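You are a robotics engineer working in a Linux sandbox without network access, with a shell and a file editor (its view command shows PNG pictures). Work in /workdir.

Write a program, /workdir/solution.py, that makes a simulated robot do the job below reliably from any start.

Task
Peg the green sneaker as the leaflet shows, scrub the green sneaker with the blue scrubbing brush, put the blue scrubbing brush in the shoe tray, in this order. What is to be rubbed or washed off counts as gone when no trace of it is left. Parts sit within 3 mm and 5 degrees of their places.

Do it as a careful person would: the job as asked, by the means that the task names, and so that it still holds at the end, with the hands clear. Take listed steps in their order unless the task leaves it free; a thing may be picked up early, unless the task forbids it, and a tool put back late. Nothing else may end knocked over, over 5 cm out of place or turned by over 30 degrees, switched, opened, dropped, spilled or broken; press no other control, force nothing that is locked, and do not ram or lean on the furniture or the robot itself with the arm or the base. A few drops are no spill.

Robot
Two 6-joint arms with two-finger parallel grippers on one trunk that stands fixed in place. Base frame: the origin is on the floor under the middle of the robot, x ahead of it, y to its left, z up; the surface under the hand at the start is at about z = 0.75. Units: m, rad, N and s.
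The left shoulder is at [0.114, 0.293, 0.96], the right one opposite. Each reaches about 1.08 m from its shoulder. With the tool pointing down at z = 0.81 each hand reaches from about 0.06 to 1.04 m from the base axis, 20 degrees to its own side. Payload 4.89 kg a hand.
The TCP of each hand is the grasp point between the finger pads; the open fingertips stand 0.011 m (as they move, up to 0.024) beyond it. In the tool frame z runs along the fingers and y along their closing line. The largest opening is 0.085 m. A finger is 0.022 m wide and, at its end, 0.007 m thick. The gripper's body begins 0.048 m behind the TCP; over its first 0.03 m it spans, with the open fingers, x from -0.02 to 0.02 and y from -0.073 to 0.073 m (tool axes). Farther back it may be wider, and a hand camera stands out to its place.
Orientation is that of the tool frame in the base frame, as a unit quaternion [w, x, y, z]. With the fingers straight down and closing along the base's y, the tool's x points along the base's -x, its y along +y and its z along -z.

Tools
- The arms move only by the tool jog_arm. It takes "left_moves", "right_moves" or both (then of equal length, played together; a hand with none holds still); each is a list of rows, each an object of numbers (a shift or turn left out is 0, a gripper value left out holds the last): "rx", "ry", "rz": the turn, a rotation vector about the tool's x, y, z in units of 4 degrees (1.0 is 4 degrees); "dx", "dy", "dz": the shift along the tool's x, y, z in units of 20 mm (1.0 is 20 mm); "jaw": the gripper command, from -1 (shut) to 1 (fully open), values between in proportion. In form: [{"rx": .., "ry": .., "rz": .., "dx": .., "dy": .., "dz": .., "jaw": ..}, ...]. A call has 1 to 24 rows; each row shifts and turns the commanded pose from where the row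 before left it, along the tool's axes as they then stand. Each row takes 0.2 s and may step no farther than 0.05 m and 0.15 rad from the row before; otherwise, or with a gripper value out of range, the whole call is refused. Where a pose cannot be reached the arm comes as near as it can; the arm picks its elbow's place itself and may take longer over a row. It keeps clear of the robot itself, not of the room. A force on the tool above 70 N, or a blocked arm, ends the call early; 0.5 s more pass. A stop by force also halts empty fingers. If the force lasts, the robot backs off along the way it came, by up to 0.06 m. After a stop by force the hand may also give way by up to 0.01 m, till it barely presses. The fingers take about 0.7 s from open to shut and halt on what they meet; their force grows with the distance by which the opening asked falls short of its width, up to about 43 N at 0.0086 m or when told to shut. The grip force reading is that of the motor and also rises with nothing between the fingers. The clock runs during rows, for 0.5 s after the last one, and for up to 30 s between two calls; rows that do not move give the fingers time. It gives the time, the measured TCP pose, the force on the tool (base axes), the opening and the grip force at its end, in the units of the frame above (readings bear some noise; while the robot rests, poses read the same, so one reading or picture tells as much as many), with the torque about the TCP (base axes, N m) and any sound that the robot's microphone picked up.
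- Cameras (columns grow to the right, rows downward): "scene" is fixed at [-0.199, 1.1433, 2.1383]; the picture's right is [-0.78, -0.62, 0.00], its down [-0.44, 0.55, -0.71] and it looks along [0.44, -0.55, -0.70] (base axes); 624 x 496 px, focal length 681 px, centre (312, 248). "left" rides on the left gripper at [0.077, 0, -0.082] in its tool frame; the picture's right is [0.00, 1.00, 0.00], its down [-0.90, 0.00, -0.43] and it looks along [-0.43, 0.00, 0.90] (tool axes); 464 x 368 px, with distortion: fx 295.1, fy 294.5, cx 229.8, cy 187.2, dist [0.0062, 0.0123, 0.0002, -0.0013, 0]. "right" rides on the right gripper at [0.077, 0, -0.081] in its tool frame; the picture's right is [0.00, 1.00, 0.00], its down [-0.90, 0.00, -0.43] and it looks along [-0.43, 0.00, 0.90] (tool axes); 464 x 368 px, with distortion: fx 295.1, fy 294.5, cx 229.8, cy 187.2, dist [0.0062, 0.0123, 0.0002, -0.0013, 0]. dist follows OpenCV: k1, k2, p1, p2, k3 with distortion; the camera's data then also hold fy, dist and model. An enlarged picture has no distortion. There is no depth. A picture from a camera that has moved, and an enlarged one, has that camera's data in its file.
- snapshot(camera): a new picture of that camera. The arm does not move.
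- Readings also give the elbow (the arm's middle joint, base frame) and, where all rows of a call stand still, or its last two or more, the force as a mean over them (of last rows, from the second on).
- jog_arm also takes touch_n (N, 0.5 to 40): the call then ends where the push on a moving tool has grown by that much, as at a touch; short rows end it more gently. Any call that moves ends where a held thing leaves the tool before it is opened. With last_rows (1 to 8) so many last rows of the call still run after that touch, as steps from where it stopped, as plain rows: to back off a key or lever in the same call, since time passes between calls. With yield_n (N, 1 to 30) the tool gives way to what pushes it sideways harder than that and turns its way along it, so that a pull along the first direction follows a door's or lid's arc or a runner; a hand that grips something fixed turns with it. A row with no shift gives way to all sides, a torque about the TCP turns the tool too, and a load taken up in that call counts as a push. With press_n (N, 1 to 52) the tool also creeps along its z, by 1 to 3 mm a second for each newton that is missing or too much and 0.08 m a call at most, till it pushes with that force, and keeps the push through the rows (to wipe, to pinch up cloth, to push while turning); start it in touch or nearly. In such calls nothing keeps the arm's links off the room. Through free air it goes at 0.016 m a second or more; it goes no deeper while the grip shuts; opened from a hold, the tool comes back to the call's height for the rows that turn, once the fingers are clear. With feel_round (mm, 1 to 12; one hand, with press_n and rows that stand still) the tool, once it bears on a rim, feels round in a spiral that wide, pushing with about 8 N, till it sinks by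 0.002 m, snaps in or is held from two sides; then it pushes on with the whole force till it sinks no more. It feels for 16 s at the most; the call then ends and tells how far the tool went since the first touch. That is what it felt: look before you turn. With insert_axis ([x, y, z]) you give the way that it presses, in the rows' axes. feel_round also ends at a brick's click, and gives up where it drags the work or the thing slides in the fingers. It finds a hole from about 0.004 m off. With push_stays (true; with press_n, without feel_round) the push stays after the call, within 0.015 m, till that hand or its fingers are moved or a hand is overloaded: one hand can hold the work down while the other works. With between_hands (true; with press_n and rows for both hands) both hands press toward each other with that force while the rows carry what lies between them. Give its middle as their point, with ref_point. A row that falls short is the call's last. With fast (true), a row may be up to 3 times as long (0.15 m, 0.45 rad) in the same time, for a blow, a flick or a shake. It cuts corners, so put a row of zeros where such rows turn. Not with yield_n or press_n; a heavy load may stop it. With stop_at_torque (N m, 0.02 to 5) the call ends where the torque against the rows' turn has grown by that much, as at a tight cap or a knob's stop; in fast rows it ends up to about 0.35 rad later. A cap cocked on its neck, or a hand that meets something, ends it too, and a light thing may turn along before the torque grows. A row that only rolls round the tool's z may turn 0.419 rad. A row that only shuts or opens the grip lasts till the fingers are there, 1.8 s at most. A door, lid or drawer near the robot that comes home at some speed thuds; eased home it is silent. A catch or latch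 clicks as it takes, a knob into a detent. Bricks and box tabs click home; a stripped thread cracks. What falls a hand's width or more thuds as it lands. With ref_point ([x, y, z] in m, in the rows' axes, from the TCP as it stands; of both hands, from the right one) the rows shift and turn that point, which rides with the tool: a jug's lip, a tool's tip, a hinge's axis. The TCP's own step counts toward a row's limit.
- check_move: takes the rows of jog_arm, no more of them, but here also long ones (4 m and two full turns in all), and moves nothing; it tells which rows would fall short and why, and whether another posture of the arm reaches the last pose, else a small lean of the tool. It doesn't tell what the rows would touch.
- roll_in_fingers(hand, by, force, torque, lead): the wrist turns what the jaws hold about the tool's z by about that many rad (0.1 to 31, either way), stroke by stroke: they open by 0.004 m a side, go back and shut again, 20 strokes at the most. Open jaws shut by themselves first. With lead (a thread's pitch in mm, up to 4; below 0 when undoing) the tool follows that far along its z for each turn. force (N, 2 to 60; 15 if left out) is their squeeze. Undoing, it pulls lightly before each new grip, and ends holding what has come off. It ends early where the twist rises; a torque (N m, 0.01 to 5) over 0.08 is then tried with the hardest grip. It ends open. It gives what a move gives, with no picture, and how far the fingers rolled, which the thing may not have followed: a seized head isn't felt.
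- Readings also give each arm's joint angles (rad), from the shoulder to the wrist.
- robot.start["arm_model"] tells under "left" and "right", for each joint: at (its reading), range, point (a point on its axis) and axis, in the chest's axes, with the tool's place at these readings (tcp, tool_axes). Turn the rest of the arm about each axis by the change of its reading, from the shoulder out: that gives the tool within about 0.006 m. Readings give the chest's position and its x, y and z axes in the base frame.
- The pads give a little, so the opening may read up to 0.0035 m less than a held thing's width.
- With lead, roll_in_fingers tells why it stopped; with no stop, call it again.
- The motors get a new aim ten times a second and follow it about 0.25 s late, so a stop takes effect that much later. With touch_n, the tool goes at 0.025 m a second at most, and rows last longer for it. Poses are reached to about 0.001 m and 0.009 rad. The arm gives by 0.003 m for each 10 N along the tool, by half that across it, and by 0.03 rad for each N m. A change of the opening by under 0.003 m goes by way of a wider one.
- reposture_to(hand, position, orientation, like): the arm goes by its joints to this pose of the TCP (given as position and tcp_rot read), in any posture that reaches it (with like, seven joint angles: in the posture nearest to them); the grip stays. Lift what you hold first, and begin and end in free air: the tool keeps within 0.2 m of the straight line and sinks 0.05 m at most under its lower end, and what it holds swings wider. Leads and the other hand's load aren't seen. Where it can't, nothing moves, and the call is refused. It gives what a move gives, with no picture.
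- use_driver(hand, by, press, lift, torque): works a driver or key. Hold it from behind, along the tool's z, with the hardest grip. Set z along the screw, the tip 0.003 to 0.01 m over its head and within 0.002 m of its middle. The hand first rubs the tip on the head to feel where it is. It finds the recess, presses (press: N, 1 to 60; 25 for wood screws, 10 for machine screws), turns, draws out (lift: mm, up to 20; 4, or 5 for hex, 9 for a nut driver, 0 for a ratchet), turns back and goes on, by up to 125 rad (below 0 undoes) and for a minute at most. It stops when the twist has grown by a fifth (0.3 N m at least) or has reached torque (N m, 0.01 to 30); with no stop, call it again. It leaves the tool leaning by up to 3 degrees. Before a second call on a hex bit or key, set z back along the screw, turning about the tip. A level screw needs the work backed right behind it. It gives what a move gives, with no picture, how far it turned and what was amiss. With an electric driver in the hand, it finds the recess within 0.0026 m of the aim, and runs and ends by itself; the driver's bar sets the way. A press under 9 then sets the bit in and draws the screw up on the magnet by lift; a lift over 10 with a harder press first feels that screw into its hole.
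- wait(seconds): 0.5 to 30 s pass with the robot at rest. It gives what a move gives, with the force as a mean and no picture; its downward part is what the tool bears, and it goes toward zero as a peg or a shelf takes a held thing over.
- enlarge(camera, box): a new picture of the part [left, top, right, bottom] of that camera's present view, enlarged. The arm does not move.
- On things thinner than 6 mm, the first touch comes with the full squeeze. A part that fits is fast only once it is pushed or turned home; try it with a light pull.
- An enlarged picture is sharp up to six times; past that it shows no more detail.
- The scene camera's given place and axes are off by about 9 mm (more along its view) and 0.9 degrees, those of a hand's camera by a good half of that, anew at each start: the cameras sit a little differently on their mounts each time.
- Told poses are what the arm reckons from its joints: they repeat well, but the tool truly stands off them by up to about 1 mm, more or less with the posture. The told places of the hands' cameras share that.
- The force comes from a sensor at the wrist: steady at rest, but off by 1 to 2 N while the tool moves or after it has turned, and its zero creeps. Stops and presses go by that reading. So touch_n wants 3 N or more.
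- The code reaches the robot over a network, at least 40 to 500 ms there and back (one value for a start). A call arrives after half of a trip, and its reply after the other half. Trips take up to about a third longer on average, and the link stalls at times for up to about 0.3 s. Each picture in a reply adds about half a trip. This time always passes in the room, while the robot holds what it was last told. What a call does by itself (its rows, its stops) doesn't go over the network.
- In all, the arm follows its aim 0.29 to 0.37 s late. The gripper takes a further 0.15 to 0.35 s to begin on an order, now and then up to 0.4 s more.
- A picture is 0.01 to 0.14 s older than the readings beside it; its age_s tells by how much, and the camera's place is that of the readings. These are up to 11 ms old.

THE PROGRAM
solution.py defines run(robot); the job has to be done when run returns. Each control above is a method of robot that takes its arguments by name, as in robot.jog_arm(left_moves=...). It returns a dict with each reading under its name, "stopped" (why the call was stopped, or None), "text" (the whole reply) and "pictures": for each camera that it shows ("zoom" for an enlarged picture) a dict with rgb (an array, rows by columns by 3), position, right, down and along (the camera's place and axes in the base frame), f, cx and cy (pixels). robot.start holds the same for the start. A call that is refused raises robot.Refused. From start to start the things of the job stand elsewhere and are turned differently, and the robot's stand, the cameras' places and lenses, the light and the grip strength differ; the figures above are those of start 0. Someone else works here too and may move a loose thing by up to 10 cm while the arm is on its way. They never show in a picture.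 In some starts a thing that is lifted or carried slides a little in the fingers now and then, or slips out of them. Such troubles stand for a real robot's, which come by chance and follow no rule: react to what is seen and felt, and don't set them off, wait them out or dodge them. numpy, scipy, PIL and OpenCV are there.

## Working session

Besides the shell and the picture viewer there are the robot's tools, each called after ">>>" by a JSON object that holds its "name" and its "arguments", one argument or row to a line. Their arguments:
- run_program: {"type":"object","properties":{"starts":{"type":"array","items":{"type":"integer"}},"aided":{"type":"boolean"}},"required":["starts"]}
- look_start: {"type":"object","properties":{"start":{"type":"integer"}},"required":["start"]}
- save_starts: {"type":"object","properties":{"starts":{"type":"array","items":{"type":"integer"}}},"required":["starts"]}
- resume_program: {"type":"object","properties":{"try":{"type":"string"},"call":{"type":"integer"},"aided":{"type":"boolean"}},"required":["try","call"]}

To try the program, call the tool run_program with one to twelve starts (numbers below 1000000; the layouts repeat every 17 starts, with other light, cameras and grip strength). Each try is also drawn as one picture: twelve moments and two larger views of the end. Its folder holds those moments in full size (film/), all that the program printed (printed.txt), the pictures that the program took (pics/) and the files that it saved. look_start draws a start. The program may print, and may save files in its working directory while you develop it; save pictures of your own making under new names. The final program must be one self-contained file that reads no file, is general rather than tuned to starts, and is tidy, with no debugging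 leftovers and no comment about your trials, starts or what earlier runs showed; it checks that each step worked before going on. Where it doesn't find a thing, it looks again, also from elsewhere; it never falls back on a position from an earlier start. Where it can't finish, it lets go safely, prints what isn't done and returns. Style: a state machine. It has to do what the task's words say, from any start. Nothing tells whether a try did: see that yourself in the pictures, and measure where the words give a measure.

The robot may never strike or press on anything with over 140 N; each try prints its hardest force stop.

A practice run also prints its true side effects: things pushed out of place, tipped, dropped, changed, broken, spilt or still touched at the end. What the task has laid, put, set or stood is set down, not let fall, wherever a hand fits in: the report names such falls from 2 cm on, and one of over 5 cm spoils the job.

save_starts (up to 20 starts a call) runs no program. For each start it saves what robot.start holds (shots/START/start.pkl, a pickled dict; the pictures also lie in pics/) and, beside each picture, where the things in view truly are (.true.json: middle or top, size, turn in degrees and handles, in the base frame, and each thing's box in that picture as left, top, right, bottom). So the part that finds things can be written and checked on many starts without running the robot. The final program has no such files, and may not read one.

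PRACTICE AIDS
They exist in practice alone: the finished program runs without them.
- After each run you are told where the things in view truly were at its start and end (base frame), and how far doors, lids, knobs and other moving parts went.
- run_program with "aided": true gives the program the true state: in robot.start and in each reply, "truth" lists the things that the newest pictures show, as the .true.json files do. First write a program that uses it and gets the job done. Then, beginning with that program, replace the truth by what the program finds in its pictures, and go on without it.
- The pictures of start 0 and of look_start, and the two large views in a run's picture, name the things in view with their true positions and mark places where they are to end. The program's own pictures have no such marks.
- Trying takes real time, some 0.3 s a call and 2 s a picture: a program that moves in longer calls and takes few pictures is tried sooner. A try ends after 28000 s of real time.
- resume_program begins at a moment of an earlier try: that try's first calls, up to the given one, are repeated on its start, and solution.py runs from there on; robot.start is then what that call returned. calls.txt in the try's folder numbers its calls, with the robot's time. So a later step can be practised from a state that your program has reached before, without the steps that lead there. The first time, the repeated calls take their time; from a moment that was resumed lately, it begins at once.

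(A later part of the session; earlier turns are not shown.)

```bash
cd /workdir/dev && cat src/e_job.py
```

```text
# ---------------------------------------------------------------- the job

# Where on the table to look first.
TRAY_AREA, CRADLE_AREA = shift(650, 420, 800), shift(610, 70, 760)
RACK_AREA, BRUSH_AREA = shift(820, 170, 770), shift(570, -420, 760)
SHOULDER = shift(114, 293, 960)
RIGHT_PARK = shift(480, -400, 1080) @ down()
LEFT_PARK = shift(520, 380, 1080) @ down()

# Viewpoints: place, distance, heading, lean, roll.
LEFT_TOUR = [(TRAY_AREA, 460, 0, -5), (TRAY_AREA, 300, 70, 10), (TRAY_AREA, 290, 0, 22),
             (TRAY_AREA, 300, -70, 10), (RACK_AREA, 300, -80, 0, 12), (RACK_AREA, 300, 0, 15),
             (shift(700, 200, 760), 500, 0, -5)]
RIGHT_TOUR = [(BRUSH_AREA, 480, 0, 0), (BRUSH_AREA, 330, 60, 10), (BRUSH_AREA, 310, 0, 22),
              (BRUSH_AREA, 350, -60, 10), (BRUSH_AREA, 400, 0, -10)]
# Further looks for a thing that isn't seen: shift in x and y, distance as a multiple, heading, lean.
SWEEP = [(0, 0, 1, 0, -5), (-60, 0, 1.2, -30, 0), (0, -130, 1, 0, 0), (0, 130, 1, 0, 0),
         (100, 0, 1, 0, 8), (-130, 0, 1, 0, -10)]

# The leaflet's places in the cradle's frame.
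BAR_PLACES = [shift(x, 0, 4) @ turn(z=90) for x in (51, -100)]
SNEAKER_PLACE = shift(0.6, -2.4, 22)
PEG_PLACES = {name: shift(x, y, SOCKET_TOP) for name, (x, y) in SOCKETS.items()}

# The tool's pose in the frame of the thing that it holds.
BAR_GRIP = shift(z=27.5) @ down()
SNEAKER_GRIP = shift(80, -46, 64) @ turn(x=3) @ down(-4)
HANDLE_GRIP = shift(10, 0, 25) @ down(180)
HEAD_GRIP = shift(BRUSH_HEAD, 0, 42) @ down(180)
HANDOVER = shift(530, -330, 1040) @ turn(x=110) @ down()

# Stations of the brush on the sneaker: x, y, height, lean toward the toe and toward the laces, and
# how far the head's middle lies heelward of the station. Strokes toward the toe would swing the
# sneaker on the bars, so the forefoot is only pulled over, toward the heel.
PULLS = [[(119, -40, 93, 28, 8, -14), (119, -40, 93, 28, 8, 8), (105, -40, 99, 19, 8, 8), (85, -42, 104, 8, 6, 8),
          (60, -42, 108, 0, 5, 8), (35, -42, 106, -7, 5, 8), (5, -42, 101, -13, 2, 8)],
         [(119, -35, 91, 28, 16, -14), (119, -35, 91, 28, 16, 8), (95, -31, 98, 12, 20, 8), (60, -28, 101, 2, 20, 8),
          (25, -22, 100, -5, 17, 8), (0, -12, 95, -5, 14, 8)]]
# Lanes rubbed to and fro, each with its stroke along the handle and across it.
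RUBS = [([(5, -42, 101, -13, 0, 0), (-55, -42, 89, -7, 0, 0), (-100, -42, 83, -10, 0, 0)], (0, 10)),
        ([(-5, -10, 94, -5, 14, 0), (-30, -8, 91, -5, 8, 0), (-70, -12, 88, -7, 3, 0)], (0, 10)),
        ([(-100, -42, 83, -10, 0, 0), (-115, -42, 79, -17, 0, -3), (-128, -42, 74, -28, 0, -8),
          (-132, -42, 71, -33, 0, -8)], (15, 0)),
        ([(-85, 30, 86, -8, 0, 0), (-105, 30, 80, -19, 0, 0), (-120, 30, 74, -32, 0, -2),
          (-127, 29, 68, -40, 0, -4)], (15, 0))]
SCRUB_FORCE = 3.0

# Where to go on after a setback that leaves the hands empty.
EMPTY_HANDED = {"set_bar": "check_bars", "take_sneaker": "check_sneaker", "lay_sneaker": "check_sneaker",
                "set_peg": "check_pegs", "hand_over": "take_brush", "scrub": "take_brush", "inspect": "take_brush"}


def facing(tool):
    """Of a grip and its half turn, the one that keeps the wrist near the middle of its range."""
    return tool if -135 < heading_of(tool) < 45 else tool @ turn(z=180)


class Job:
    """The state machine. Each state does one step, checks it and names the next state."""

    def __init__(self, robot):
        self.left, self.right = Hand(robot, "left"), Hand(robot, "right")
        self.cradle, self.sneaker, self.tray = CRADLE_AREA, TRAY_AREA, TRAY_AREA
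        self.brush, self.rack = BRUSH_AREA, RACK_AREA
        self.filled, self.place = [], None   # the places done and the one in work
        self.grip = None                     # the tool's pose in the frame of what it holds

    # -------- finding and seating

    def find(self, hand, shape, near, distance, span=150, wanted=lambda pose: True, count=5, hidden=()):
        """Look, from one viewpoint after another, for things of a shape. Returns them and the view."""
        for x, y, farther, heading, lean in SWEEP:
            target = shift(x, y) @ near
            view = hand.look_at(target, distance * farther, heading, lean, hidden=hidden)
            found = [pose for pose in detect(view, shape, target, span, count) if wanted(pose)]
            if found:
                return found, view
        raise Setback("what was looked for wasn't seen")

    def find_cradle(self):
        (self.cradle, *_), view = self.find(self.left, CRADLE, self.cradle, 350)
        return view

    def is_loose(self, pose):
        return all(apart(pose, self.cradle @ place) > 12 for place in self.filled)

    def hover_over(self, hand, shape, pose, grip_for, height, opening):
        """Bring the open hand over a thing and see it there once more. Returns its pose."""
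        hand.open(opening)
        hand.travel(shift(z=height) @ grip_for(pose))
        seen, share = fit([hand.look()], shape, pose)
        if share < shape.need or not close_to(seen, pose, 8, 10):
            raise Setback("the thing is no longer where it was seen")
        return seen

    def in_hand(self, shape, slack, in_view=0.3):
        """See how the thing lies in the left hand's fingers, in which it may have slid."""
        view, best, most = self.left.look(), None, 0.0
        for slide, sink, pitch in itertools.product((0, -8, 8, -16, 16), (0, 6), (0, -10, 10, -20, 20)):
            start = view.tool @ shift(slide, 0, sink) @ turn(y=pitch) @ inv(self.grip)
            pose, share = fit([view], shape, start, slack, 5.0, in_view)
            if share > most + 0.04:
                best, most = pose, share
            if most > 0.8:
                break
        if most < 0.45:
            raise Setback("what the hand holds isn't seen in it")
        self.grip = inv(best) @ view.tool

    def seat(self, goal, height):
        """Lower a part from a height over its pins or socket and push it home."""
        hand = self.left
        hand.move(shift(z=height) @ goal, step=15)
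        downward = {"insert_axis": (-goal[2, :3]).tolist()}
        hand.touch(shift(z=-5) @ goal, 6)
        for radius in (3, 6):
            if 3.5 < hand.pose[2, 3] - goal[2, 3] < 21:
                hand.press([{}] * 4, 12, feel_round=radius, **downward)
        if hand.pose[2, 3] - goal[2, 3] > 3.5:
            hand.move(shift(z=height) @ goal, step=10)
            raise Setback("the part doesn't go home")
        hand.press([{}] * 6, 12, **downward)

    # -------- states

    def survey(self):
        self.right.travel(RIGHT_PARK)
        self.left.calibrate(LEFT_TOUR)
        self.find_cradle()
        self.left.correct_height(self.cradle[2, 3] - TABLE)
        return "check_bars"

    def check_bars(self):
        view = self.find_cradle()
        self.filled, self.place = [], None
        for place in BAR_PLACES[::-1]:
            pose, share = fit([view], BAR, self.cradle @ place)
            if share >= BAR.need and close_to(pose, self.cradle @ place, 2.5, 2):
                self.filled.append(place)
            else:
                self.place = place
        return "check_sneaker" if self.place is None else "take_bar"

    def take_bar(self):
        """Grip a bar by its middle; one that lies too near the pegs for that is first drawn out."""
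        hand = self.left
        bars, view = self.find(hand, BAR, self.rack, 320, wanted=self.is_loose)
        bar = min(bars, key=lambda pose: pose[0, 3])
        pegs = [(inv(bar) @ peg)[:2, 3] for peg in detect(view, PEG, bar, 130, 6)]
        beside = sorted((peg for peg in pegs if abs(peg[0]) < 100 and abs(peg[1]) < 72), key=norm)
        offset = np.eye(4)
        if beside:
            along, away = beside[0][0], -np.sign(beside[0][1])
            offset = shift(along - np.copysign(32.5, along), 2.5 * away, 8.5)
        bar = self.hover_over(hand, BAR, bar, lambda pose: facing(pose @ offset @ BAR_GRIP), 75, 40)
        bar = level(bar, BAR.base)
        hand.take(facing(bar @ offset @ BAR_GRIP), 40, 26, 33, short=2.5)
        self.grip = inv(bar) @ hand.aim
        if beside:
            hand.move(bar @ shift(0, 40 * away, 4) @ self.grip, step=8)
            hand.touch(shift(z=-5) @ hand.aim)
            hand.release(44)
            return "take_bar"
        self.grip = BAR_GRIP
        hand.move(shift(z=20) @ hand.aim, step=10)
        return "set_bar"

    def set_bar(self):
        hand, place = self.left, self.cradle @ self.place
        hand.travel(shift(z=35) @ place @ self.grip, 885, step=30)
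        self.in_hand(BAR, (10, 1, 4, 1, 6, 1))
        self.seat(place @ self.grip, 20)
        hand.release(44)
        return "check_bars"

    def sneaker_shape(self):
        on_bars = apart(self.sneaker, self.cradle) < 60
        return SNEAKER._replace(base=TABLE + 22) if on_bars else SNEAKER

    def check_sneaker(self):
        """See whether the sneaker lies on the bars as the leaflet shows."""
        (self.sneaker, *_), view = self.find(self.left, self.sneaker_shape(), at_height(self.sneaker, 830), 320, 180)
        if apart(self.sneaker, self.cradle) < 60:
            seen, share = fit([view], CRADLE, self.cradle)
            if share < 0.4:
                self.find_cradle()
            else:
                self.cradle = seen
        return "check_pegs" if close_to(self.sneaker, self.cradle @ SNEAKER_PLACE, 1.5, 1) else "take_sneaker"

    def take_sneaker(self):
        hand, shape = self.left, self.sneaker_shape()
        sneaker = self.hover_over(hand, shape, self.sneaker, lambda pose: pose @ SNEAKER_GRIP, 110, OPEN)
        if apart(sneaker, self.sneaker) > 4:
            self.sneaker = sneaker
        hand.take(level(self.sneaker, shape.base) @ SNEAKER_GRIP, 60, 62, 80, short=6)
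        self.grip = SNEAKER_GRIP
        hand.move(shift(z=20) @ hand.aim, step=8)
        return "lay_sneaker"

    def lay_sneaker(self):
        """Lower the sneaker clear of the fence, then bring it to its place and set it down."""
        hand, place = self.left, self.cradle @ SNEAKER_PLACE
        if apart(self.sneaker, place) > 10:
            hand.travel(place @ shift(0, 8, 75) @ self.grip, 910, step=22)
        self.sneaker = place
        self.in_hand(SNEAKER, (8, 3, 5, 4, 8, 4), 0.07)
        if hand.aim[2, 3] > (place @ self.grip)[2, 3] + 35:
            hand.move(place @ shift(0, 4, 45) @ self.grip, step=10)
            hand.touch(place @ shift(0, 4, 22) @ self.grip, 5)
        hand.move(place @ shift(z=10) @ self.grip, step=8)
        if hand.touch(shift(z=-8) @ place @ self.grip, 7) > 16:
            raise Setback("the sneaker met something over the bars")
        hand.release(OPEN, 60)
        return "check_sneaker"

    def check_pegs(self):
        view = self.left.look_at(self.cradle @ shift(z=60), 330, -10, 15)
        self.filled, self.place = [], None
        for name, place in reversed(PEG_PLACES.items()):
            pose, share = fit([view], PEG, self.cradle @ place, (5, 5, 5, 2, 2, 0.01), in_view=0.2)
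            if share >= 0.35 and norm((pose - self.cradle @ place)[:3, 3]) < 4:
                self.filled.append(place)
            else:
                self.place = name
        return "take_brush" if self.place is None else "take_peg"

    def take_peg(self):
        hand = self.left
        pegs, _ = self.find(hand, PEG, self.rack @ shift(50), 330, 180, wanted=self.is_loose, count=6)
        peg = max(pegs, key=lambda pose: apart(pose, SHOULDER))
        heading = turn(z=np.degrees(np.arctan2(*(peg - SHOULDER)[1::-1, 3])))
        for lean in (0, 10, 20, 28):
            self.grip = shift(z=72) @ down(0, lean)
            if hand.reaches(*(shift(15, 0, z) @ spot(peg) @ heading @ self.grip for z in (55, 0))):
                break

        def grip_for(pose):
            return shift(*pose[:2, 3], PEG.base) @ heading @ self.grip

        hand.take(grip_for(self.hover_over(hand, PEG, peg, grip_for, 55, 40)), 30, 18, 25)
        hand.move(shift(z=26) @ hand.aim, step=8)
        hand.move(shift(-50) @ at_height(hand.aim, 985), step=30)
        return "set_peg"

    def set_peg(self):
        hand = self.left
        side = {"heel": 0, "lace": -45, "toe": 0 if tilt_of(self.grip) > 167 else 180}[self.place]
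        place = self.cradle @ PEG_PLACES[self.place] @ turn(z=side)
        hand.travel(at_height(place @ self.grip, 985), step=30)
        self.in_hand(PEG, (4, 0.7, 3, 0.7, 5, 0.01))
        hand.move(at_height(place @ self.grip, 985), step=20)
        self.seat(place @ self.grip, 90)
        hand.release(32, 60)
        return "check_pegs"

    def take_brush(self):
        """The right hand takes the brush by its handle."""
        hand = self.right
        self.left.travel(shift(560, 200, 1080) @ down())
        if not hand.calibrated:
            hand.calibrate(RIGHT_TOUR)
        (brush, *_), _ = self.find(hand, BRUSH_UP, self.brush, 360, 200)
        brush = self.hover_over(hand, BRUSH_UP, brush, lambda pose: level(pose, TABLE) @ HANDLE_GRIP, 110, 45)
        self.brush = level(brush, TABLE)
        hand.take(self.brush @ HANDLE_GRIP, 35, 14, 27)
        hand.move(shift(z=40) @ hand.aim, step=15)
        return "hand_over"

    def hand_over(self):
        """The right hand turns the brush over and the left takes it by the head."""
        left, right = self.left, self.right
        right.travel(spot(HANDOVER) @ down(), 1000, step=30)
        right.move(HANDOVER, step=35)
        brush = right.aim @ inv(HANDLE_GRIP) @ FLIP
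        left.open(70)
        left.move(shift(600, 0, 1100) @ down(), brush @ HEAD_GRIP @ shift(z=-100))
        view = left.look()
        starts = [brush @ shift(10, 0, 24) @ turn(y=pitch) @ shift(slide - 10, 0, -24)
                  for slide in (0, -12, 12) for pitch in (0, -12, 12)]
        brush, share = max((fit([view], BRUSH_DOWN, start, (10, 3, 2, 3, 6, 2)) for start in starts),
                           key=lambda entry: entry[1])
        if share < 0.5:
            raise Setback("the brush isn't seen in the right hand")
        left.move(brush @ HEAD_GRIP @ shift(z=-30), step=20)
        if left.touch(brush @ HEAD_GRIP, 4) > 5:
            raise Setback("the fingers met something before the brush")
        left.grip(42, 52)
        right.open(50)
        right.move(right.aim @ shift(z=-70), step=25)
        self.grip = HEAD_GRIP
        left.move(shift(600, -50, 1030) @ down(), step=30)
        right.move(RIGHT_PARK)
        return "scrub"

    def station(self, station, stroke=(0, 0), lift=0.0):
        """The tool's pose that puts the bristles on a station of the sneaker."""
        x, y, z, toeward, laceward, off = station
        head = level(self.sneaker, TABLE + 22) @ shift(x, y, z) @ turn(y=toeward) @ turn(x=-laceward) @ turn(z=-90)
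        return head @ shift(stroke[0] - BRUSH_HEAD, -stroke[1] - off, lift) @ self.grip

    def check_brush(self):
        self.in_hand(BRUSH_DOWN, (8, 1, 3, 2, 6, 3))

    def scrub(self):
        hand = self.left
        for lane in PULLS * 4:
            hand.travel(self.station(lane[0], lift=25), 935, step=35)
            self.check_brush()
            hand.move(self.station(lane[0], lift=4), step=15)
            hand.press([{}] * 2 + rows_along([self.station(stop) for stop in resample(lane, 13)], 45, 8), SCRUB_FORCE)
        for lane, stroke in RUBS:
            hand.travel(self.station(lane[0], lift=25), 935, step=35)
            self.check_brush()
            hand.move(self.station(lane[0], lift=9), step=15)
            hand.touch(self.station(lane[0], lift=-10), 3, 3)
            stops = [lane[0]] * 4 + list(resample(lane, 3)) + [lane[-1]] * 4
            poses = [self.station(stop, np.multiply(stroke, way)) for stop, way in zip(stops, itertools.cycle((0, 1, 0, -1)))]
            hand.press(rows_along(poses, 45, 8), SCRUB_FORCE)
            hand.move(hand.aim @ shift(z=-25), step=20)
        return "inspect"

    def inspect(self):
        hand = self.left
        for x, side in ((-85, 1), (75, -1)):
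            for roll in (-18, 15):
                target = self.sneaker @ shift(x, -10, 85)
                hand.travel(shift(0, 0, 0) @ hand.viewpoint(target, 240, 0, -8, roll) @ shift(0, -75 * side, 0))
                view = hand.look()
                u, v = view.project(target[:3, 3])
                hand.robot.enlarge(camera="left", box=[int(k) for k in (max(u - 115, 0), max(v - 92, 0), min(u + 115, 464), min(v + 92, 368))])
        return "stow"

    def stow(self):
        """Lay the brush in the middle of the tray."""
        hand = self.left
        hidden = [apply(inv(self.grip), box((-120, 30), (-27, 27), (22, 28)))]
        (self.tray, *_), _ = self.find(hand, TRAY, at_height(self.tray, 760), 430, hidden=hidden)
        place = shift(*self.tray[:2, 3], TABLE + 4) @ turn(z=wrap(yaw_of(self.tray), 180, 180))
        hand.travel(shift(z=50) @ place @ self.grip, step=30)
        self.check_brush()
        hand.move(shift(z=20) @ place @ self.grip, step=15)
        hand.touch(shift(z=-10) @ place @ self.grip, 3, 3)
        hand.release(66)
        (self.brush, *_), _ = self.find(hand, BRUSH_DOWN, place, 350)
        hand.travel(LEFT_PARK)
        return "done"

    # -------- running

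    def back_off(self):
        """After a setback, see what the hands still hold and lift them clear."""
        for hand in (self.right, self.left):
            with contextlib.suppress(Setback):
                hand.jog([{}])
            if not hand.holding and hand.pose[2, 3] < CLEAR:
                with contextlib.suppress(Setback):
                    hand.move(shift(z=40) @ hand.aim, step=15)

    def run(self):
        state, setbacks, visits = "survey", Counter(), Counter()
        while state != "done":
            try:
                visits[state] += 1
                if visits[state] > 8:
                    print("Not done:", state)
                    return
                state = getattr(self, state)()
            except Setback as reason:
                print(f"{state}: {reason}")
                setbacks[state] += 1
                if setbacks[state] > 1:
                    print("Not done:", state)
                    return
                self.back_off()
                if not (self.left.holding or self.right.holding):
                    state = EMPTY_HANDED.get(state, state)


def run(robot):
    Job(robot).run()
```

```bash
cd /workdir/dev && cat build.py; cat lg; cat tr.py; cat ed.py; cat lib.py; ls; ls ../runs
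```

```text
"""build.py [final] [resume=run:call] [stop=state,..] [jump=state]"""
import sys,glob,re
src=''.join(open(f).read() for f in sorted(glob.glob('/workdir/dev/src/*.py')))
A=dict((a.split('=')+[''])[:2] for a in sys.argv[1:])
if 'final' not in A:
    job=src[src.index('    # -------- states'):]
    states=[n for n in re.findall(r'    def (\w+)\(self\):',job) if re.search(r'"%s"'%n,src)]
    blob,call='',0
    if 'resume' in A:
        run,call=A['resume'].split(':'); call=int(call); blob=open('/workdir/runs/%s/state%04d.pkl'%(run,call),'rb').read().hex()
    src+='\n_STATES=%r\n_RESUME=%r\n_CALL=%r\n_STOP=%r\n_JUMP=%r\n_DEFAULTS=%s\n'%(states,blob,call,[s for s in A.get('stop','').split(',') if s],A.get('jump'),A.get('defaults','{}'))+open('/workdir/dev/hook.py').read()
    print(states)
open('/workdir/solution.py','w').write(src); compile(src,'solution.py','exec'); print(len(src.splitlines()),'lines')
#!/bin/bash
# lg RUN [from-call] [to-call] : compact log
awk -v a=${2:-0} -v b=${3:-99999} '$1>=a && $1<=b' /workdir/runs/$1/log.txt | grep -v "snapshot\|enlarge\|detect\|   check" | awk '!(/ fit / && /q 0\.[0-4]/ && 0)' | sed 's/  */ /g; s/, /,/g' | cut -c1-${W:-190}
import sys,glob,pickle,numpy as np
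run=sys.argv[1]; a=int(sys.argv[2]); b=int(sys.argv[3]); last={}
for f in sorted(glob.glob('/workdir/runs/%s/v*.pkl'%run)):
    n=int(f[-8:-4])
    if a<=n<=b:
        T=pickle.load(open(f,'rb'))['truth']; print(n,'; '.join('%s %s %s/%s'%(x['name'].split()[-1],' '.join(str(round(1000*c)) for c in x['centre']),round(x.get('yaw')),x.get('tilt')) for x in T if x['name'].split()[-1] in sys.argv[4:]))
class F:
    def __init__(s,name): import glob; s.p=glob.glob('/workdir/dev/src/%s_*.py'%name)[0]; s.s=open(s.p).read()
    def rep(s,a,b):
        assert s.s.count(a)==1,(a,s.s.count(a)); s.s=s.s.replace(a,b); open(s.p,'w').write(s.s); return s
    def between(s,a,b,new):
        i=s.s.index(a); j=s.s.index(b,i); s.s=s.s[:i]+new+s.s[j:]; open(s.p,'w').write(s.s); return s
import sys; sys.path.insert(0,"/workdir/dev")
import glob,pickle,os,sys,time
exec(''.join(open(f).read() for f in sorted(glob.glob('/workdir/dev/src/[a-d]_*.py'))))
from data import load,SUR,mont,things
np.set_printoptions(precision=2,suppress=True,linewidth=170)
MOUNT=frame(np.array([[0,1,0],[-0.9028,0,-0.43],[-0.43,0,0.9028]]).T,(76.8,0,-82))
def mk(p,corr=np.eye(4),gap=85,hidden=()): return View(p,corr,MOUNT,gap,hidden)
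def draw(view,shape,pose,im=None,sc=2,col=(255,0,255)):
    if im is None:
        im=view.rgb.copy(); c,_=cv2.findContours(255-view.free,cv2.RETR_LIST,cv2.CHAIN_APPROX_NONE); cv2.drawContours(im,c,-1,(255,0,0),1)
        im=cv2.resize(im,None,fx=sc,fy=sc,interpolation=cv2.INTER_CUBIC)
    if shape is not None:
      P,N,T=edge_samples(view,shape,pose)
      for u in view.project(apply(pose,P)): cv2.circle(im,tuple(((u+0.5)*sc-0.5).round().astype(int).tolist()),0 if sc<2 else 1,col,-1)
    return im
def tpose(t,z,dyaw=0): return shift(t['centre'][0]*1000,t['centre'][1]*1000,z)@turn(z=t['yaw']+dyaw)
def cals():
    if os.path.exists('/workdir/dev/cal2.pkl'): return pickle.load(open('/workdir/dev/cal2.pkl','rb'))
    C={}
    for d in SUR:
        S=load(d); C[d]=dict(l=calibrate([mk(S[k]) for k in 'o0 o1 s0 s1 s2 s3 s4 s5 s6 s7 c0 c1 c2 r0 r2'.split()])[0],r=calibrate([mk(S['b%d'%k]) for k in range(6)])[0])
    pickle.dump(C,open('/workdir/dev/cal2.pkl','wb')); return C
def vload(run,n,pre='v'):
    d=pickle.load(open('/workdir/runs/%s/%s%04d.pkl'%(run,pre,n),'rb')); p=dict(d['pic']); p['rgb']=cv2.imdecode(p['rgb'],1); v=View(p,d['corr'],d['mount'],d['gap']); v.truth=d['truth']; v.gap=d['gap']; return v
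def vfits(run,n): return [f for f in pickle.load(open('/workdir/runs/%s/fits.pkl'%run,'rb')) if f[0]==n]
def vshow(run,n,sc=1,qmin=0.0):
    v=vload(run,n); im=draw(v,None,None,sc=sc); F=vfits(run,n)
    for name in {f[1] for f in F}:
        best=max(f[4] for f in F if f[1]==name)
        for f in F:
            if f[1]==name and f[4]>=max(qmin,min(best,0.65)) and name!='?': draw(v,globals()[name],f[3],im,sc)
    cv2.putText(im,'%s %d'%(run[-7:],n),(3,12),0,0.45,(255,255,0)); return im
ba.py
build.py
cal.pkl
cal2.pkl
cloud.npy
data.py
e1.py
ed.py
geo.py
hook.py
kin.py
leafrect.png
lg
lib.py
mont.py
p
refine.py
shoe2.npz
shoe_h.npz
src
t1.py
t10.py
t11.py
t12.py
t13.py
t14.py
t2.py
t3.py
t4.py
t5.py
t6.py
t7.py
t8.py
t9.py
tr.py
u1.py
u2.py
u3.py
u4.py
u5.py
xlib.py
002_start1
003_start0
004_start0
005_start0
006_start0
007_start0
008_start0
009_start0
010_start0
011_start0
012_start18
012_start19
012_start20
012_start21
012_start22
012_start23
012_start24
012_start26
012_start28
012_start29
012_start32
012_start33
013_start0
014_start0
015_start0
016_start0
017_start0
018_start34
018_start35
018_start36
018_start37
019_start34
019_start35
019_start36
019_start37
020_start38
020_start43
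020_start45
020_start53
021_start38
021_start43
021_start45
021_start53
022_start38
022_start43
022_start45
022_start53
```

```bash
cd /workdir/dev && cat hook.py; ls ../runs/022_start38 | head -30; ls ../runs/022_start38/film; ./lg 022_start38 | head -150
```

```text
# ======== development hook ========
import pickle, time, sys, traceback
_LOG=open('log.txt','w',buffering=1); _S=dict(n=0,t=0,pic=0,truth=[]); _NAMES=('rest bar','holding peg','green sneaker','blue scrubbing brush','scrubbing cradle','shoe tray')
np.set_printoptions(precision=1,suppress=True,linewidth=200)
def _log(*a): print('%4d %6.1f'%(_S['n'],_S['t']),*a,file=_LOG)
def _pp(P): return '(%.1f %.1f %.1f | yaw %.1f tilt %.1f)'%(*P[:3,3],yaw_of(P),tilt_of(P))
def _sn(shape):
    for k,v in globals().items():
        if isinstance(v,Shape) and v.lines is shape.lines and v.bodies is shape.bodies: return k
    return '?'
class _Robot:
    def __init__(s,r): s._r=r; s.start=r.start; s.Refused=r.Refused
    def __getattr__(s,name):
        f=getattr(s._r,name)
        def call(**kw):
            r=f(**kw); _S['n']+=1; _S['t']=r.get('t',_S['t'])
            if name in('jog_arm','wait'):
                h='left' if 'left_moves' in kw else 'right'; rows=kw.get(h+'_moves',[]); o={k:(np.round(v,2).tolist() if isinstance(v,list) else v) for k,v in kw.items() if 'moves' not in k}
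                known={'stopped','text','t','pictures','truth','chest position','chest axes'}
                extra={k:v for k,v in r.items() if k not in known and not k.startswith(('left','right'))}
                _log('   jog',h[0],len(rows),o or '',rows[0].get('jaw','') if rows else '',np.array(r[h+'_position'])*1000,'F',r[h+'_contact_force'],'M',r[h+'_moment'],'gap',r[h+'_finger_gap'],r[h+'_grip_force'],(r['stopped'] or '')[11:].replace('hand): the force on the tool changed by as much as was asked','touch')[:70].split('; the comm')[0],{k:str(v)[:60] for k,v in extra.items() if 'row' not in str(v)} or '')
            elif name=='check_move': _log('   check',r['text'][:60])
            else:
                t=r.get('truth',[]); t=t.get('things',t) if isinstance(t,dict) else t; _S['truth']=[x for x in t if x['name'] in _NAMES and 'centre' in x]
                p=dict(list(r['pictures'].values())[0]); p['rgb']=cv2.imencode('.png',p['rgb'])[1]; _S['last']=p
                if name=='enlarge': pickle.dump(dict(pic=p,truth=_S['truth'],corr=_S['corr'],mount=_S['mount'],gap=_S['gap']),open('z%04d.pkl'%_S['n'],'wb'))
                _log('  ',name,'; '.join('%s %s %s/%s'%(x['name'].split()[-1],[round(1000*c) for c in x['centre']],x.get('yaw'),x.get('tilt')) for x in _S['truth']))
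            return r
        return call
_look=Hand.look
def _look2(s,*a,**k):
    v=_look(s,*a,**k); _S.update(corr=s.correction,mount=s.mount,gap=s.gap)
    pickle.dump(dict(pic=_S['last'],truth=_S['truth'],corr=s.correction,mount=s.mount,gap=s.gap,side=s.side),open('v%04d.pkl'%_S['n'],'wb')); return v
Hand.look=_look2
_fit=fit; _S['quiet']=0
def fit(views,shape,start,*a,**k):
    p,q=_fit(views,shape,start,*a,**k)
    _S.setdefault('fits',[]).append((_S['n'],_sn(shape),start,p,q))
    if not _S['quiet'] or q>=0.5 and _S['quiet']==1: _log('     fit',_sn(shape),_pp(p),'q %.2f'%q,'d',untwist(inv(start)@p))
    return p,q
_detect=detect
def detect(*a,**k):
    _S['quiet']=1; r=_detect(*a,**k); _S['quiet']=0; _log('     detect',_sn(a[1]),len(r)); return r
_ih=Job.in_hand
def _ih2(s,shape,*a,**k):
    _S['quiet']=2; n=len(_S.setdefault('fits',[])); g0=s.grip
    try: _ih(s,shape,*a,**k)
    finally: _S['quiet']=0; q=max([f[4] for f in _S['fits'][n:]]+[0])
    _log('     in_hand',_sn(shape),_pp(s.left.pose@inv(s.grip)),'q %.2f of %d'%(q,len(_S['fits'])-n),'slid',untwist(g0@inv(s.grip)))
Job.in_hand=_ih2
def _wrap(name):
    f=getattr(Job,name)
    def g(s):
        d={k:v for k,v in s.__dict__.items() if k not in('left','right','robot') and not callable(v)}
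        for h in('left','right'): d[h]={k:v for k,v in getattr(s,h).__dict__.items() if k!='robot'}
        pickle.dump((name,d),open('state%04d.pkl'%_S['n'],'wb')); _log('STATE',name)
        pickle.dump(_S.get('fits',[]),open('fits.pkl','wb'))
        try: return f(s)
        except Setback as e: _log('SETBACK',e); raise
    setattr(Job,name,g)
for _n in _STATES: _wrap(_n)
def run(robot):
    r=_Robot(robot)
    if _RESUME:
        name,d=pickle.loads(bytes.fromhex(_RESUME)); _S['n']=_CALL
        job=Job.__new__(Job)
        for h in('left','right'):
            H=Hand.__new__(Hand); H.__dict__.update(d.pop(h)); H.robot=r; d[h]=H
        r0=type('R',(),{})(); job.__dict__.update(d); 
        for k,v in _DEFAULTS.items(): job.__dict__.setdefault(k,v)
        job.survey=lambda: _JUMP or name
    else: job=Job(r)
    for k in _STOP: setattr(job,k,lambda:'done')
    try: job.run()
    except Exception: _log(traceback.format_exc()); raise
    finally: pickle.dump(_S.get('fits',[]),open('fits.pkl','wb')); _log('END')
calls.txt
film
film.png
fits.pkl
log.txt
pics
printed.txt
solution.py
state0000.pkl
state0019.pkl
state0021.pkl
state0030.pkl
state0038.pkl
state0040.pkl
state0052.pkl
state0061.pkl
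state0069.pkl
state0071.pkl
state0075.pkl
state0082.pkl
state0090.pkl
state0092.pkl
state0099.pkl
state0104.pkl
state0106.pkl
state0113.pkl
state0118.pkl
state0120.pkl
state0127.pkl
state0132.pkl
00_0s.png
01_26s.png
02_43s.png
03_65s.png
04_87s.png
05_106s.png
06_135s.png
07_163s.png
08_205s.png
09_258s.png
10_305s.png
11_392s.png
 0 0.0 STATE survey
 1 2.6 jog r 9 [ 479. -399.5 1080.9] F [-0.1,0.1,0.1] M [-0.02,-0.02,0.0] gap 0.0851 0.0 
 2 4.2 jog l 3 [ 651.6 420.2 1165.5] F [0.3,-0.3,-0.1] M [0.05,0.02,-0.01] gap 0.0851 0.0 
 4 7.4 jog l 9 [ 640. 391.5 1007.7] F [0.0,2.2,0.9] M [-0.37,-0.04,0.01] gap 0.0851 0.0 
 6 10.6 jog l 9 [583.9 419.7 988.4] F [0.0,0.6,0.6] M [-0.1,0.03,-0.03] gap 0.0851 0.0 
 8 13.8 jog l 9 [ 639.9 447.8 1007. ] F [-0.7,-2.0,-0.6] M [0.28,-0.1,0.0] gap 0.0851 0.1 
 10 16.8 jog l 8 [777.8 155.9 973.4] F [-1.0,-1.3,-1.1] M [0.18,-0.14,-0.05] gap 0.0851 0.1 
 12 20.3 jog l 11 [772.6 169.7 973.6] F [0.1,0.3,0.6] M [-0.06,0.03,-0.02] gap 0.0851 0.0 
 14 22.9 jog l 5 [ 695.2 199.6 1165. ] F [-1.0,-0.3,0.5] M [0.07,-0.19,-0.01] gap 0.0851 0.0 
 16 26.0 jog l 5 [ 628. 70.2 1017. ] F [-0.1,0.2,0.1] M [-0.06,0.0,0.02] gap 0.0851 0.0 
 18 28.6 jog l 4 [ 531.5 80.3 1085.3] F [-0.3,-0.6,-0.1] M [0.08,-0.02,-0.01] gap 0.0851 0.1 
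 19 28.6 fit CRADLE (564.9 14.3 750.9 | yaw -90.0 tilt 0.1) q 1.00 d [-4.3 -1.1 0.9 0.1 0. -0. ]
 19 28.6 fit CRADLE (564.9 50.5 751.5 | yaw -90.0 tilt 0.1) q 0.64 d [11.3 3.5 1.5 -0.1 -0.1 3. ]
 19 28.6 STATE check_bars
 20 31.1 jog l 4 [ 582.1 13.9 1007.7] F [-0.1,-0.1,0.5] M [-0.03,-0.04,0.01] gap 0.0851 0.0 
 21 31.1 fit CRADLE (565.7 14.8 749.3 | yaw -90.0 tilt 0.1) q 0.91 d [-0.4 0.8 -0.7 0.1 -0. 0. ]
 21 31.1 fit CRADLE (565.7 14.8 749.3 | yaw -90.0 tilt 0.1) q 0.91 d [-0.4 -3.2 -0.7 0.1 -0. 0. ]
 21 31.1 fit CRADLE (565.7 47.1 749.5 | yaw -90.0 tilt 0.1) q 0.51 d [ 7.2 -3.2 -0.5 -0. -0.1 0. ]
 21 31.1 fit BAR (565.4 118.2 753.6 | yaw 0.6 tilt 0.1) q 0.10 d [-0.3 3.4 0.3 -0. -0. 0.6]
 21 31.1 fit BAR (563.5 -31.7 752.9 | yaw 1.0 tilt 0.1) q 0.22 d [-2.2 4.5 -0.4 -0. 0. 1. ]
 21 31.1 STATE take_bar
 22 34.3 jog l 7 [841.6 169.6 998.2] F [-0.2,-0.1,-0.1] M [0.0,-0.05,0.03] gap 0.0851 0.1 
 23 34.3 fit BAR (783.6 117.2 753.1 | yaw 90.1 tilt 0.0) q 0.74 d [-0.3 0.4 -0.9 0. -0. 0.1]
 23 34.3 fit BAR (730.1 116.7 752.3 | yaw 89.6 tilt 0.0) q 0.79 d [-0.8 -0. -1.7 -0. -0. -2.4]
 23 34.3 fit PEG (835.9 117.0 776.0 | yaw 2.0 tilt 0.0) q 1.00 d [ 0.8 -2.7 0. -0. 0. 2. ]
 23 34.3 fit PEG (835.8 52.1 776.1 | yaw -0.4 tilt 0.1) q 1.00 d [ 6.7 -4.5 0.1 -0. 0.1 -0.4]
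 23 34.3 fit PEG (835.9 182.5 776.1 | yaw 0.1 tilt 0.0) q 1.00 d [0.9 5.8 0.1 0. 0. 0.1]
 23 34.3 fit PEG (835.9 182.5 776.1 | yaw 0.1 tilt 0.0) q 1.00 d [ 0.9 -6.2 0.1 0. 0. 0.1]
 23 34.3 fit PEG (835.8 52.1 776.1 | yaw -0.4 tilt 0.1) q 1.00 d [-14.3 22.5 0.1 -0. 0.1 -0.4]
 23 34.3 fit PEG (758.1 69.1 776.0 | yaw -0.1 tilt 0.0) q 0.57 d [-2. 0.4 -0. 0. 0. -0.1]
 24 37.1 jog l 1 -0.05882352941176472 [841.7 169.6 997.9] F [-0.7,-0.2,-0.1] M [0.01,-0.14,0.01] gap 0.0403 0.1 
 25 41.0 jog l 15 [730. 116.9 855.2] F [-1.1,-2.4,-0.5] M [0.36,-0.14,-0.06] gap 0.0403 0.1 
 26 41.0 fit BAR (729.2 116.9 753.1 | yaw 90.1 tilt 0.0) q 0.74 d [ 0.2 0.8 0.8 -0. 0. 0.5]
 27 42.9 jog l 2 [729.9 116.9 821.4] F [-1.3,-2.4,-0.2] M [0.35,-0.16,-0.04] gap 0.0403 0.1 
 28 45.4 jog l 8 {'touch_n': 5} [730. 117.1 782. ] F [0.2,0.2,-0.5] M [0.0,0.04,0.01] gap 0.0403 0.1 
 29 46.9 jog l 1 -1.0 [730.1 117. 782. ] F [0.7,-0.2,-0.7] M [-0.02,0.07,0.02] gap 0.0301 29.3 
 30 48.5 jog l 3 [730.2 116.9 802. ] F [0.5,0.0,-2.3] M [0.01,0.06,0.0] gap 0.0301 28.7 
 30 48.5 STATE set_bar
 31 53.7 jog l 21 [565.1 -36.7 815.6] F [1.0,2.6,-0.7] M [-0.39,0.09,0.02] gap 0.0301 28.9 
 32 53.7 in_hand BAR (565.1 -36.5 787.7 | yaw -0.4 tilt 0.4) q 0.83 of 1 slid [ 0. 0.1 -0.4 0. 0.3 -0.1]
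 33 55.3 jog l 1 [565. -36.4 801.1] F [0.6,2.6,-0.4] M [-0.34,0.06,0.05] gap 0.0301 28.8 
 34 57.3 jog l 5 {'touch_n': 6} [565.1 -36.6 782.4] F [0.7,-0.1,-0.8] M [-0.02,0.12,0.01] gap 0.0301 28.9 row 5 (left touch 
 35 59.4 jog l 6 {'press_n': 12,'insert_axis': [0.01,0.0,1.0]} [565.1 -36.7 782. ] F [-2.1,2.3,11.8] M [0.03,0.58,-0.08] gap 0.0301 28.6 
 36 61.8 jog l 1 0.03529411764705892 [565. -36.7 782.1] F [0.8,0.0,-0.2] M [-0.02,0.13,0.0] gap 0.0445 0.1 
 37 63.5 jog l 4 [565.7 -36.3 826.8] F [0.2,0.2,-0.5] M [-0.05,0.01,0.0] gap 0.0445 0.0 
 38 64.7 jog l 1 [564.4 -36.7 831.9] F [0.2,0.2,-0.3] M [-0.04,0.03,0.0] gap 0.0445 0.1 
 38 64.7 STATE check_bars
 39 66.6 jog l 5 [ 582.7 14.7 1006. ] F [0.6,-0.5,-0.4] M [0.07,0.08,0.0] gap 0.0445 0.1 
 40 66.6 fit CRADLE (565.1 14.5 749.4 | yaw -90.0 tilt 0.1) q 0.91 d [ 0.2 -0.6 -0.6 0.1 -0. -0. ]
 40 66.6 fit CRADLE (565.1 14.5 749.4 | yaw -90.0 tilt 0.1) q 0.91 d [ 0.2 -4.6 -0.6 0.1 -0. -0. ]
 40 66.6 fit BAR (560.9 114.4 753.4 | yaw 1.4 tilt 0.1) q 0.12 d [-4.3 -0.2 0.1 -0. -0. 1.5]
 40 66.6 fit BAR (564.8 -36.6 754.7 | yaw 0.3 tilt 0.1) q 0.86 d [-0.3 -0.2 1.2 0.1 0. 0.3]
 40 66.6 STATE take_bar
 41 69.8 jog l 7 [841.7 169.3 997.1] F [0.2,-0.7,0.4] M [0.06,0.0,0.0] gap 0.0445 0.1 
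 42 69.8 fit BAR (783.6 116.9 752.5 | yaw 90.2 tilt 0.0) q 0.84 d [-0.6 0.4 -1.5 0. -0. -1.8]
 42 69.8 fit PEG (835.9 117.0 776.1 | yaw 0.9 tilt 0.1) q 1.00 d [ 1.2 -2.9 0.1 -0. 0.1 0.9]
 42 69.8 fit PEG (835.8 52.1 776.1 | yaw 1.4 tilt 0.1) q 1.00 d [ 4.2 -1.8 0.1 -0. 0.1 1.4]
 42 69.8 fit PEG (835.9 182.5 776.0 | yaw -0.2 tilt 0.1) q 1.00 d [ 1.3 5.6 0. 0.1 0. -0.2]
 42 69.8 fit PEG (835.9 182.5 776.0 | yaw -0.2 tilt 0.1) q 1.00 d [ 1.3 -6.4 0. 0.1 0. -0.2]
 42 69.8 fit PEG (835.8 52.1 776.1 | yaw 1.4 tilt 0.1) q 1.00 d [-16.8 22.2 0.1 -0. 0.1 1.4]
 43 72.7 jog l 1 -0.05882352941176472 [841.8 169.5 996.7] F [0.5,-0.1,-0.1] M [-0.01,0.05,0.02] gap 0.0403 0.1 
 44 76.4 jog l 14 [780.9 149.1 863.6] F [0.5,-2.1,-1.5] M [0.31,0.09,-0.04] gap 0.0403 0.1 
 45 76.4 fit BAR (783.3 116.8 753.0 | yaw 90.2 tilt 0.0) q 0.84 d [-0.1 0.4 0.5 -0. 0.1 0. ]
 46 78.2 jog l 2 [781. 149.3 829.7] F [0.3,-2.7,-0.5] M [0.42,0.06,-0.03] gap 0.0403 0.1 
 47 80.8 jog l 8 {'touch_n': 5} [780.8 149.4 790.3] F [-1.2,0.5,1.8] M [-0.09,-0.04,-0.01] gap 0.04 0.0 
 48 82.3 jog l 1 -1.0 [781. 149.4 789.8] F [0.7,0.3,0.1] M [-0.08,-0.05,0.02] gap 0.0301 28.6 
 49 84.5 jog l 6 [740.6 148.9 793. ] F [0.1,0.6,-1.1] M [-0.08,0.02,-0.01] gap 0.0301 28.5 
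 50 85.8 jog l 1 {'touch_n': 4.0} [740.7 148.9 789.9] F [-0.2,-0.1,0.1] M [0.0,-0.02,-0.04] gap 0.0301 28.8 row 1 (left touch 
 51 87.4 jog l 1 0.03529411764705892 [740.7 148.9 789.9] F [-0.2,0.1,-0.2] M [-0.01,-0.02,-0.02] gap 0.0445 0.0 
 52 89.2 jog l 4 [740.2 149.3 840.1] F [-0.1,0.3,-0.2] M [-0.05,0.0,-0.01] gap 0.0445 0.0 
 52 89.2 STATE take_bar
 53 93.1 jog l 15 [840.4 171.6 997.1] F [0.4,1.9,1.0] M [-0.3,0.0,0.06] gap 0.0445 0.1 
 54 93.1 fit BAR (740.8 117.2 753.6 | yaw 90.5 tilt 0.0) q 0.99 d [-0.3 -0.3 -0.4 -0. -0. 0.5]
 54 93.1 fit PEG (835.8 117.2 776.1 | yaw 3.6 tilt 0.1) q 1.00 d [ 2. -3. 0.1 -0. 0.1 3.6]
 54 93.1 fit PEG (835.8 52.3 776.1 | yaw 1.7 tilt 0.1) q 1.00 d [ 5. -4.9 0.1 -0. 0.1 1.7]
 54 93.1 fit PEG (835.8 182.6 776.1 | yaw 0.6 tilt 0.1) q 1.00 d [2.1 5.4 0.1 0.1 0. 0.6]
 54 93.1 fit PEG (835.8 182.6 776.1 | yaw 0.6 tilt 0.1) q 1.00 d [ 2.1 -6.6 0.1 0.1 0. 0.6]
 54 93.1 fit PEG (835.8 52.3 776.1 | yaw -0.5 tilt 0.1) q 1.00 d [-15.9 22.1 0.1 -0. 0.1 -0.5]
 55 96.0 jog l 1 -0.05882352941176472 [840.4 171.7 997.3] F [0.3,2.2,0.8] M [-0.33,-0.01,0.07] gap 0.04 0.0 
 56 100.0 jog l 15 [740.3 117.9 856. ] F [0.0,0.0,0.3] M [0.02,-0.02,0.03] gap 0.04 0.1 
 57 100.0 fit BAR (740.8 116.7 753.3 | yaw 90.4 tilt 0.0) q 0.91 d [-0.5 -0.1 -0.3 0. -0. -0.1]
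 58 101.8 jog l 2 [741. 116.7 821.8] F [-0.2,-0.3,0.1] M [0.03,-0.01,0.01] gap 0.04 0.0 
 59 104.5 jog l 9 {'touch_n': 5} [741.3 116.5 781. ] F [0.2,-0.2,0.0] M [0.02,0.04,0.01] gap 0.04 0.0 
 60 106.3 jog l 1 -1.0 [741.2 116.6 780.9] F [0.3,-0.2,0.5] M [0.06,0.05,0.02] gap 0.0301 28.9 
 61 107.9 jog l 3 [740.7 117. 801.1] F [-0.3,0.0,-1.7] M [0.0,-0.06,0.0] gap 0.0301 28.6 
 61 107.9 STATE set_bar
 62 113.0 jog l 21 [565.2 115.1 815.2] F [0.5,2.2,0.0] M [-0.33,0.01,0.06] gap 0.0301 29.3 
 63 113.0 in_hand BAR (565.2 115.0 788.2 | yaw -0.2 tilt 0.6) q 0.80 of 50 slid [-0.1 0. 0.5 0.1 -0.3 0.1]
 64 116.5 jog l 2 [565.2 115.1 800.4] F [0.5,2.8,0.1] M [-0.45,0.03,0.05] gap 0.0301 28.3 
 65 118.7 jog l 6 {'touch_n': 6} [565.1 114.7 780.8] F [-2.1,0.4,2.6] M [0.07,-0.13,0.13] gap 0.0301 28.8 row 6 (left touch 
 66 120.9 jog l 6 {'press_n': 12,'insert_axis': [-0.0,0.0,1.0]} [565.1 114.7 780.7] F [-2.9,0.8,9.5] M [0.07,-0.48,0.1] gap 0.0301 28.6 
 67 122.8 jog l 1 0.03529411764705892 [565. 114.7 780.8] F [-0.4,-0.5,-0.4] M [0.09,-0.05,0.01] gap 0.0445 0.0 
 68 124.6 jog l 4 [566.1 114.6 825.9] F [-0.4,-0.6,-0.5] M [0.09,-0.05,0.0] gap 0.0445 0.0 
 69 125.8 jog l 1 [565. 114.9 830.7] F [-0.2,-0.8,-0.2] M [0.16,-0.02,0.0] gap 0.0445 0.0 
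 69 125.8 STATE check_bars
 70 127.9 jog l 6 [ 582.4 13.9 1006.4] F [-0.1,-0.2,-0.5] M [0.05,-0.01,0.0] gap 0.0445 0.1 
 71 127.9 fit CRADLE (565.1 14.7 749.2 | yaw -90.0 tilt 0.1) q 0.91 d [-0.2 -0. -0.8 0.1 -0. 0. ]
 71 127.9 fit CRADLE (565.1 14.7 749.2 | yaw -90.0 tilt 0.1) q 0.91 d [-0.2 -4. -0.8 0.1 -0. -0. ]
 71 127.9 fit BAR (564.7 115.0 753.2 | yaw -0.3 tilt 0.1) q 0.93 d [-0.3 0.3 -0. 0. 0. -0.3]
 71 127.9 fit BAR (564.5 -36.4 754.6 | yaw 0.3 tilt 0.1) q 0.90 d [-0.5 -0.1 1.4 0.1 0. 0.3]
 71 127.9 STATE check_sneaker
 72 131.8 jog l 10 [ 670.9 420.9 1056.7] F [0.2,-1.1,-0.2] M [0.19,0.05,0.0] gap 0.0445 0.1 
 74 134.4 jog l 4 [ 578.5 426.6 1120.5] F [-0.1,-1.5,-1.2] M [0.26,0.0,-0.02] gap 0.0445 0.1 
 75 134.4 fit SNEAKER (593.3 352.9 753.9 | yaw 1.6 tilt 0.0) q 0.94 d [ 3.3 1.9 -0.1 0. 0. 1.6]
 75 134.4 STATE take_sneaker
 76 137.5 jog l 1 1.0 [ 578.6 426.6 1120.4] F [-0.3,-1.7,-1.0] M [0.29,-0.03,-0.02] gap 0.0851 0.1 
 77 139.9 jog l 7 [673.2 309.2 927.3] F [-0.2,0.0,0.0] M [0.02,-0.02,0.02] gap 0.0851 0.2 
 78 139.9 fit SNEAKER (593.3 352.5 753.7 | yaw 1.5 tilt 0.0) q 0.84 d [-0. -0.4 -0.1 -0. -0. -0.1]
 79 141.9 jog l 3 [673.9 309.4 877.5] F [-0.6,0.1,0.0] M [0.02,-0.07,-0.01] gap 0.0851 0.0 
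 80 145.2 jog l 12 {'touch_n': 5} [673.7 309. 817.6] F [0.2,0.2,0.2] M [-0.02,0.03,0.03] gap 0.0851 0.0 
 81 147.4 jog l 1 -1.0 [674.3 308.6 819.7] F [-0.2,0.0,4.3] M [0.01,0.08,-0.04] gap 0.0712 27.5 
 82 149.0 jog l 3 [674. 308.4 837.5] F [0.4,0.0,-5.0] M [-0.04,-0.31,0.02] gap 0.0712 27.0 
 82 149.0 STATE lay_sneaker
 83 154.6 jog l 23 [523.4 -65.6 910.1] F [0.2,-2.3,-5.8] M [0.0,0.1,-0.01] gap 0.0707 27.5 
 84 154.6 in_hand SNEAKER (570.0 13.7 841.5 | yaw -90.2 tilt 2.2) q 0.80 of 1 slid [ 0.4 1.3 -3.7 -1.6 0.8 -0.2]
 85 156.6 jog l 3 [516.9 -64.6 884.1] F [0.3,-2.4,-5.4] M [0.0,0.1,-0.02] gap 0.0707 26.9 
 86 158.6 jog l 5 {'touch_n': 5} [517.3 -65.1 860.8] F [-0.2,0.7,-3.7] M [-0.47,0.02,0.0] gap 0.0707 27.0 
 87 159.9 jog l 2 [513.8 -64.7 849. ] F [-0.1,0.1,-4.3] M [-0.4,0.01,0.0] gap 0.0707 27.5 
 88 161.6 jog l 4 {'touch_n': 7} [513.7 -64. 838.9] F [-0.6,1.1,-1.4] M [-0.24,0.13,0.0] gap 0.0707 27.5 row 4 (left touch 
 89 163.4 jog l 1 1.0 [513.8 -64.1 839.1] F [-0.7,0.5,0.5] M [-0.06,-0.09,-0.01] gap 0.0851 0.1 
 90 165.3 jog l 5 [513.6 -63.8 899.1] F [-0.5,0.1,-0.1] M [-0.02,-0.06,0.0] gap 0.0851 0.1 
 90 165.3 STATE check_sneaker
 91 169.1 jog l 14 [ 584.2 14.6 1057.9] F [-0.4,2.1,0.6] M [-0.31,-0.1,0.08] gap 0.0851 0.1 
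 92 169.1 fit SNEAKER (563.8 15.3 771.9 | yaw -90.0 tilt 0.1) q 0.91 d [-1.2 1.2 -0.1 -0. -0.1 -0. ]
 92 169.1 fit SNEAKER (563.8 15.3 771.9 | yaw -90.0 tilt 0.1) q 0.91 d [-4.2 1.2 -0.1 -0. -0.1 -0. ]
 92 169.1 fit CRADLE (565.1 14.6 750.0 | yaw -90.0 tilt 0.2) q 0.63 d [ 0.1 -0. 0.8 0.1 0. -0. ]
 92 169.1 STATE take_sneaker
 93 170.9 jog l 1 1.0 [ 584.2 14.6 1057.7] F [-0.4,2.2,0.5] M [-0.33,-0.1,0.07] gap 0.0851 0.0 
 94 174.5 jog l 13 [517.8 -64.2 946. ] F [-0.4,-0.5,0.6] M [0.09,-0.03,0.0] gap 0.0851 0.0 
 95 174.5 fit SNEAKER (563.9 15.7 771.9 | yaw -90.1 tilt 0.1) q 0.86 d [-0.4 0.1 0. -0. -0. -0.1]
 96 176.5 jog l 3 [518.1 -64.5 895.9] F [0.0,-0.3,0.4] M [0.03,0.02,0.0] gap 0.0851 0.0 
 97 179.8 jog l 12 {'touch_n': 5} [517.8 -64.8 836.2] F [0.3,-0.5,0.4] M [0.08,0.03,0.02] gap 0.0851 0.0 
 98 182.3 jog l 1 -1.0 [517.2 -65.7 837.8] F [-2.5,-3.3,4.0] M [0.13,-0.32,0.07] gap 0.0704 27.7 
 99 183.8 jog l 3 [517.8 -64.2 856.1] F [0.1,0.0,-4.6] M [-0.36,0.02,0.02] gap 0.0701 26.9 
 99 183.8 STATE lay_sneaker
 100 183.8 in_hand SNEAKER (564.5 15.6 787.3 | yaw -89.5 tilt 1.9) q 0.81 of 1 slid [-0.1 1. -4.3 -1.9 0.3 0.4]
 101 185.6 jog l 2 [513.1 -65.9 848.8] F [-0.5,0.1,-4.3] M [-0.38,-0.05,0.0] gap 0.0701 26.5 
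 102 187.3 jog l 4 {'touch_n': 7} [513.1 -65.6 838.8] F [-0.2,0.3,-3.0] M [-0.32,0.05,0.02] gap 0.0696 25.6 row 4 (left touch 
 103 188.8 jog l 1 1.0 [513.2 -65.6 839.1] F [0.0,0.6,-0.1] M [-0.11,0.01,-0.02] gap 0.0851 0.1 
 104 190.7 jog l 4 [512.8 -65.1 898.4] F [-0.3,0.5,-0.6] M [-0.07,-0.04,-0.01] gap 0.0851 0.1 
 104 190.7 STATE check_sneaker
 105 194.4 jog l 14 [ 583.8 13.9 1057.7] F [0.2,2.0,1.0] M [-0.3,0.0,0.05] gap 0.0851 0.0 
 106 194.4 fit SNEAKER (562.0 15.3 771.9 | yaw -90.1 tilt 0.1) q 0.91 d [-1.4 -0.6 -0.1 -0. -0.1 -0.1]
 106 194.4 fit SNEAKER (562.0 15.3 771.9 | yaw -90.1 tilt 0.1) q 0.91 d [-4.4 2.4 -0.1 -0. -0.1 -0.1]
 106 194.4 fit CRADLE (565.2 14.5 750.1 | yaw -90.0 tilt 0.2) q 0.64 d [ 0.1 0.1 0.1 -0. 0. 0. ]
 106 194.4 STATE take_sneaker
 107 196.3 jog l 1 1.0 [ 583.9 13.9 1057.7] F [0.5,2.3,1.0] M [-0.34,0.04,0.04] gap 0.0851 0.0 
 108 199.9 jog l 13 [515.5 -64.5 946.6] F [0.0,0.0,0.4] M [0.0,-0.01,-0.01] gap 0.0851 0.1 
 109 199.9 fit SNEAKER (561.8 15.7 771.9 | yaw -90.2 tilt 0.1) q 0.84 d [-0.4 -0.2 0. -0. -0. -0.1]
 110 201.8 jog l 3 [515.8 -64.6 896.4] F [0.4,0.4,0.5] M [-0.06,0.03,0.01] gap 0.0851 0.1 
```

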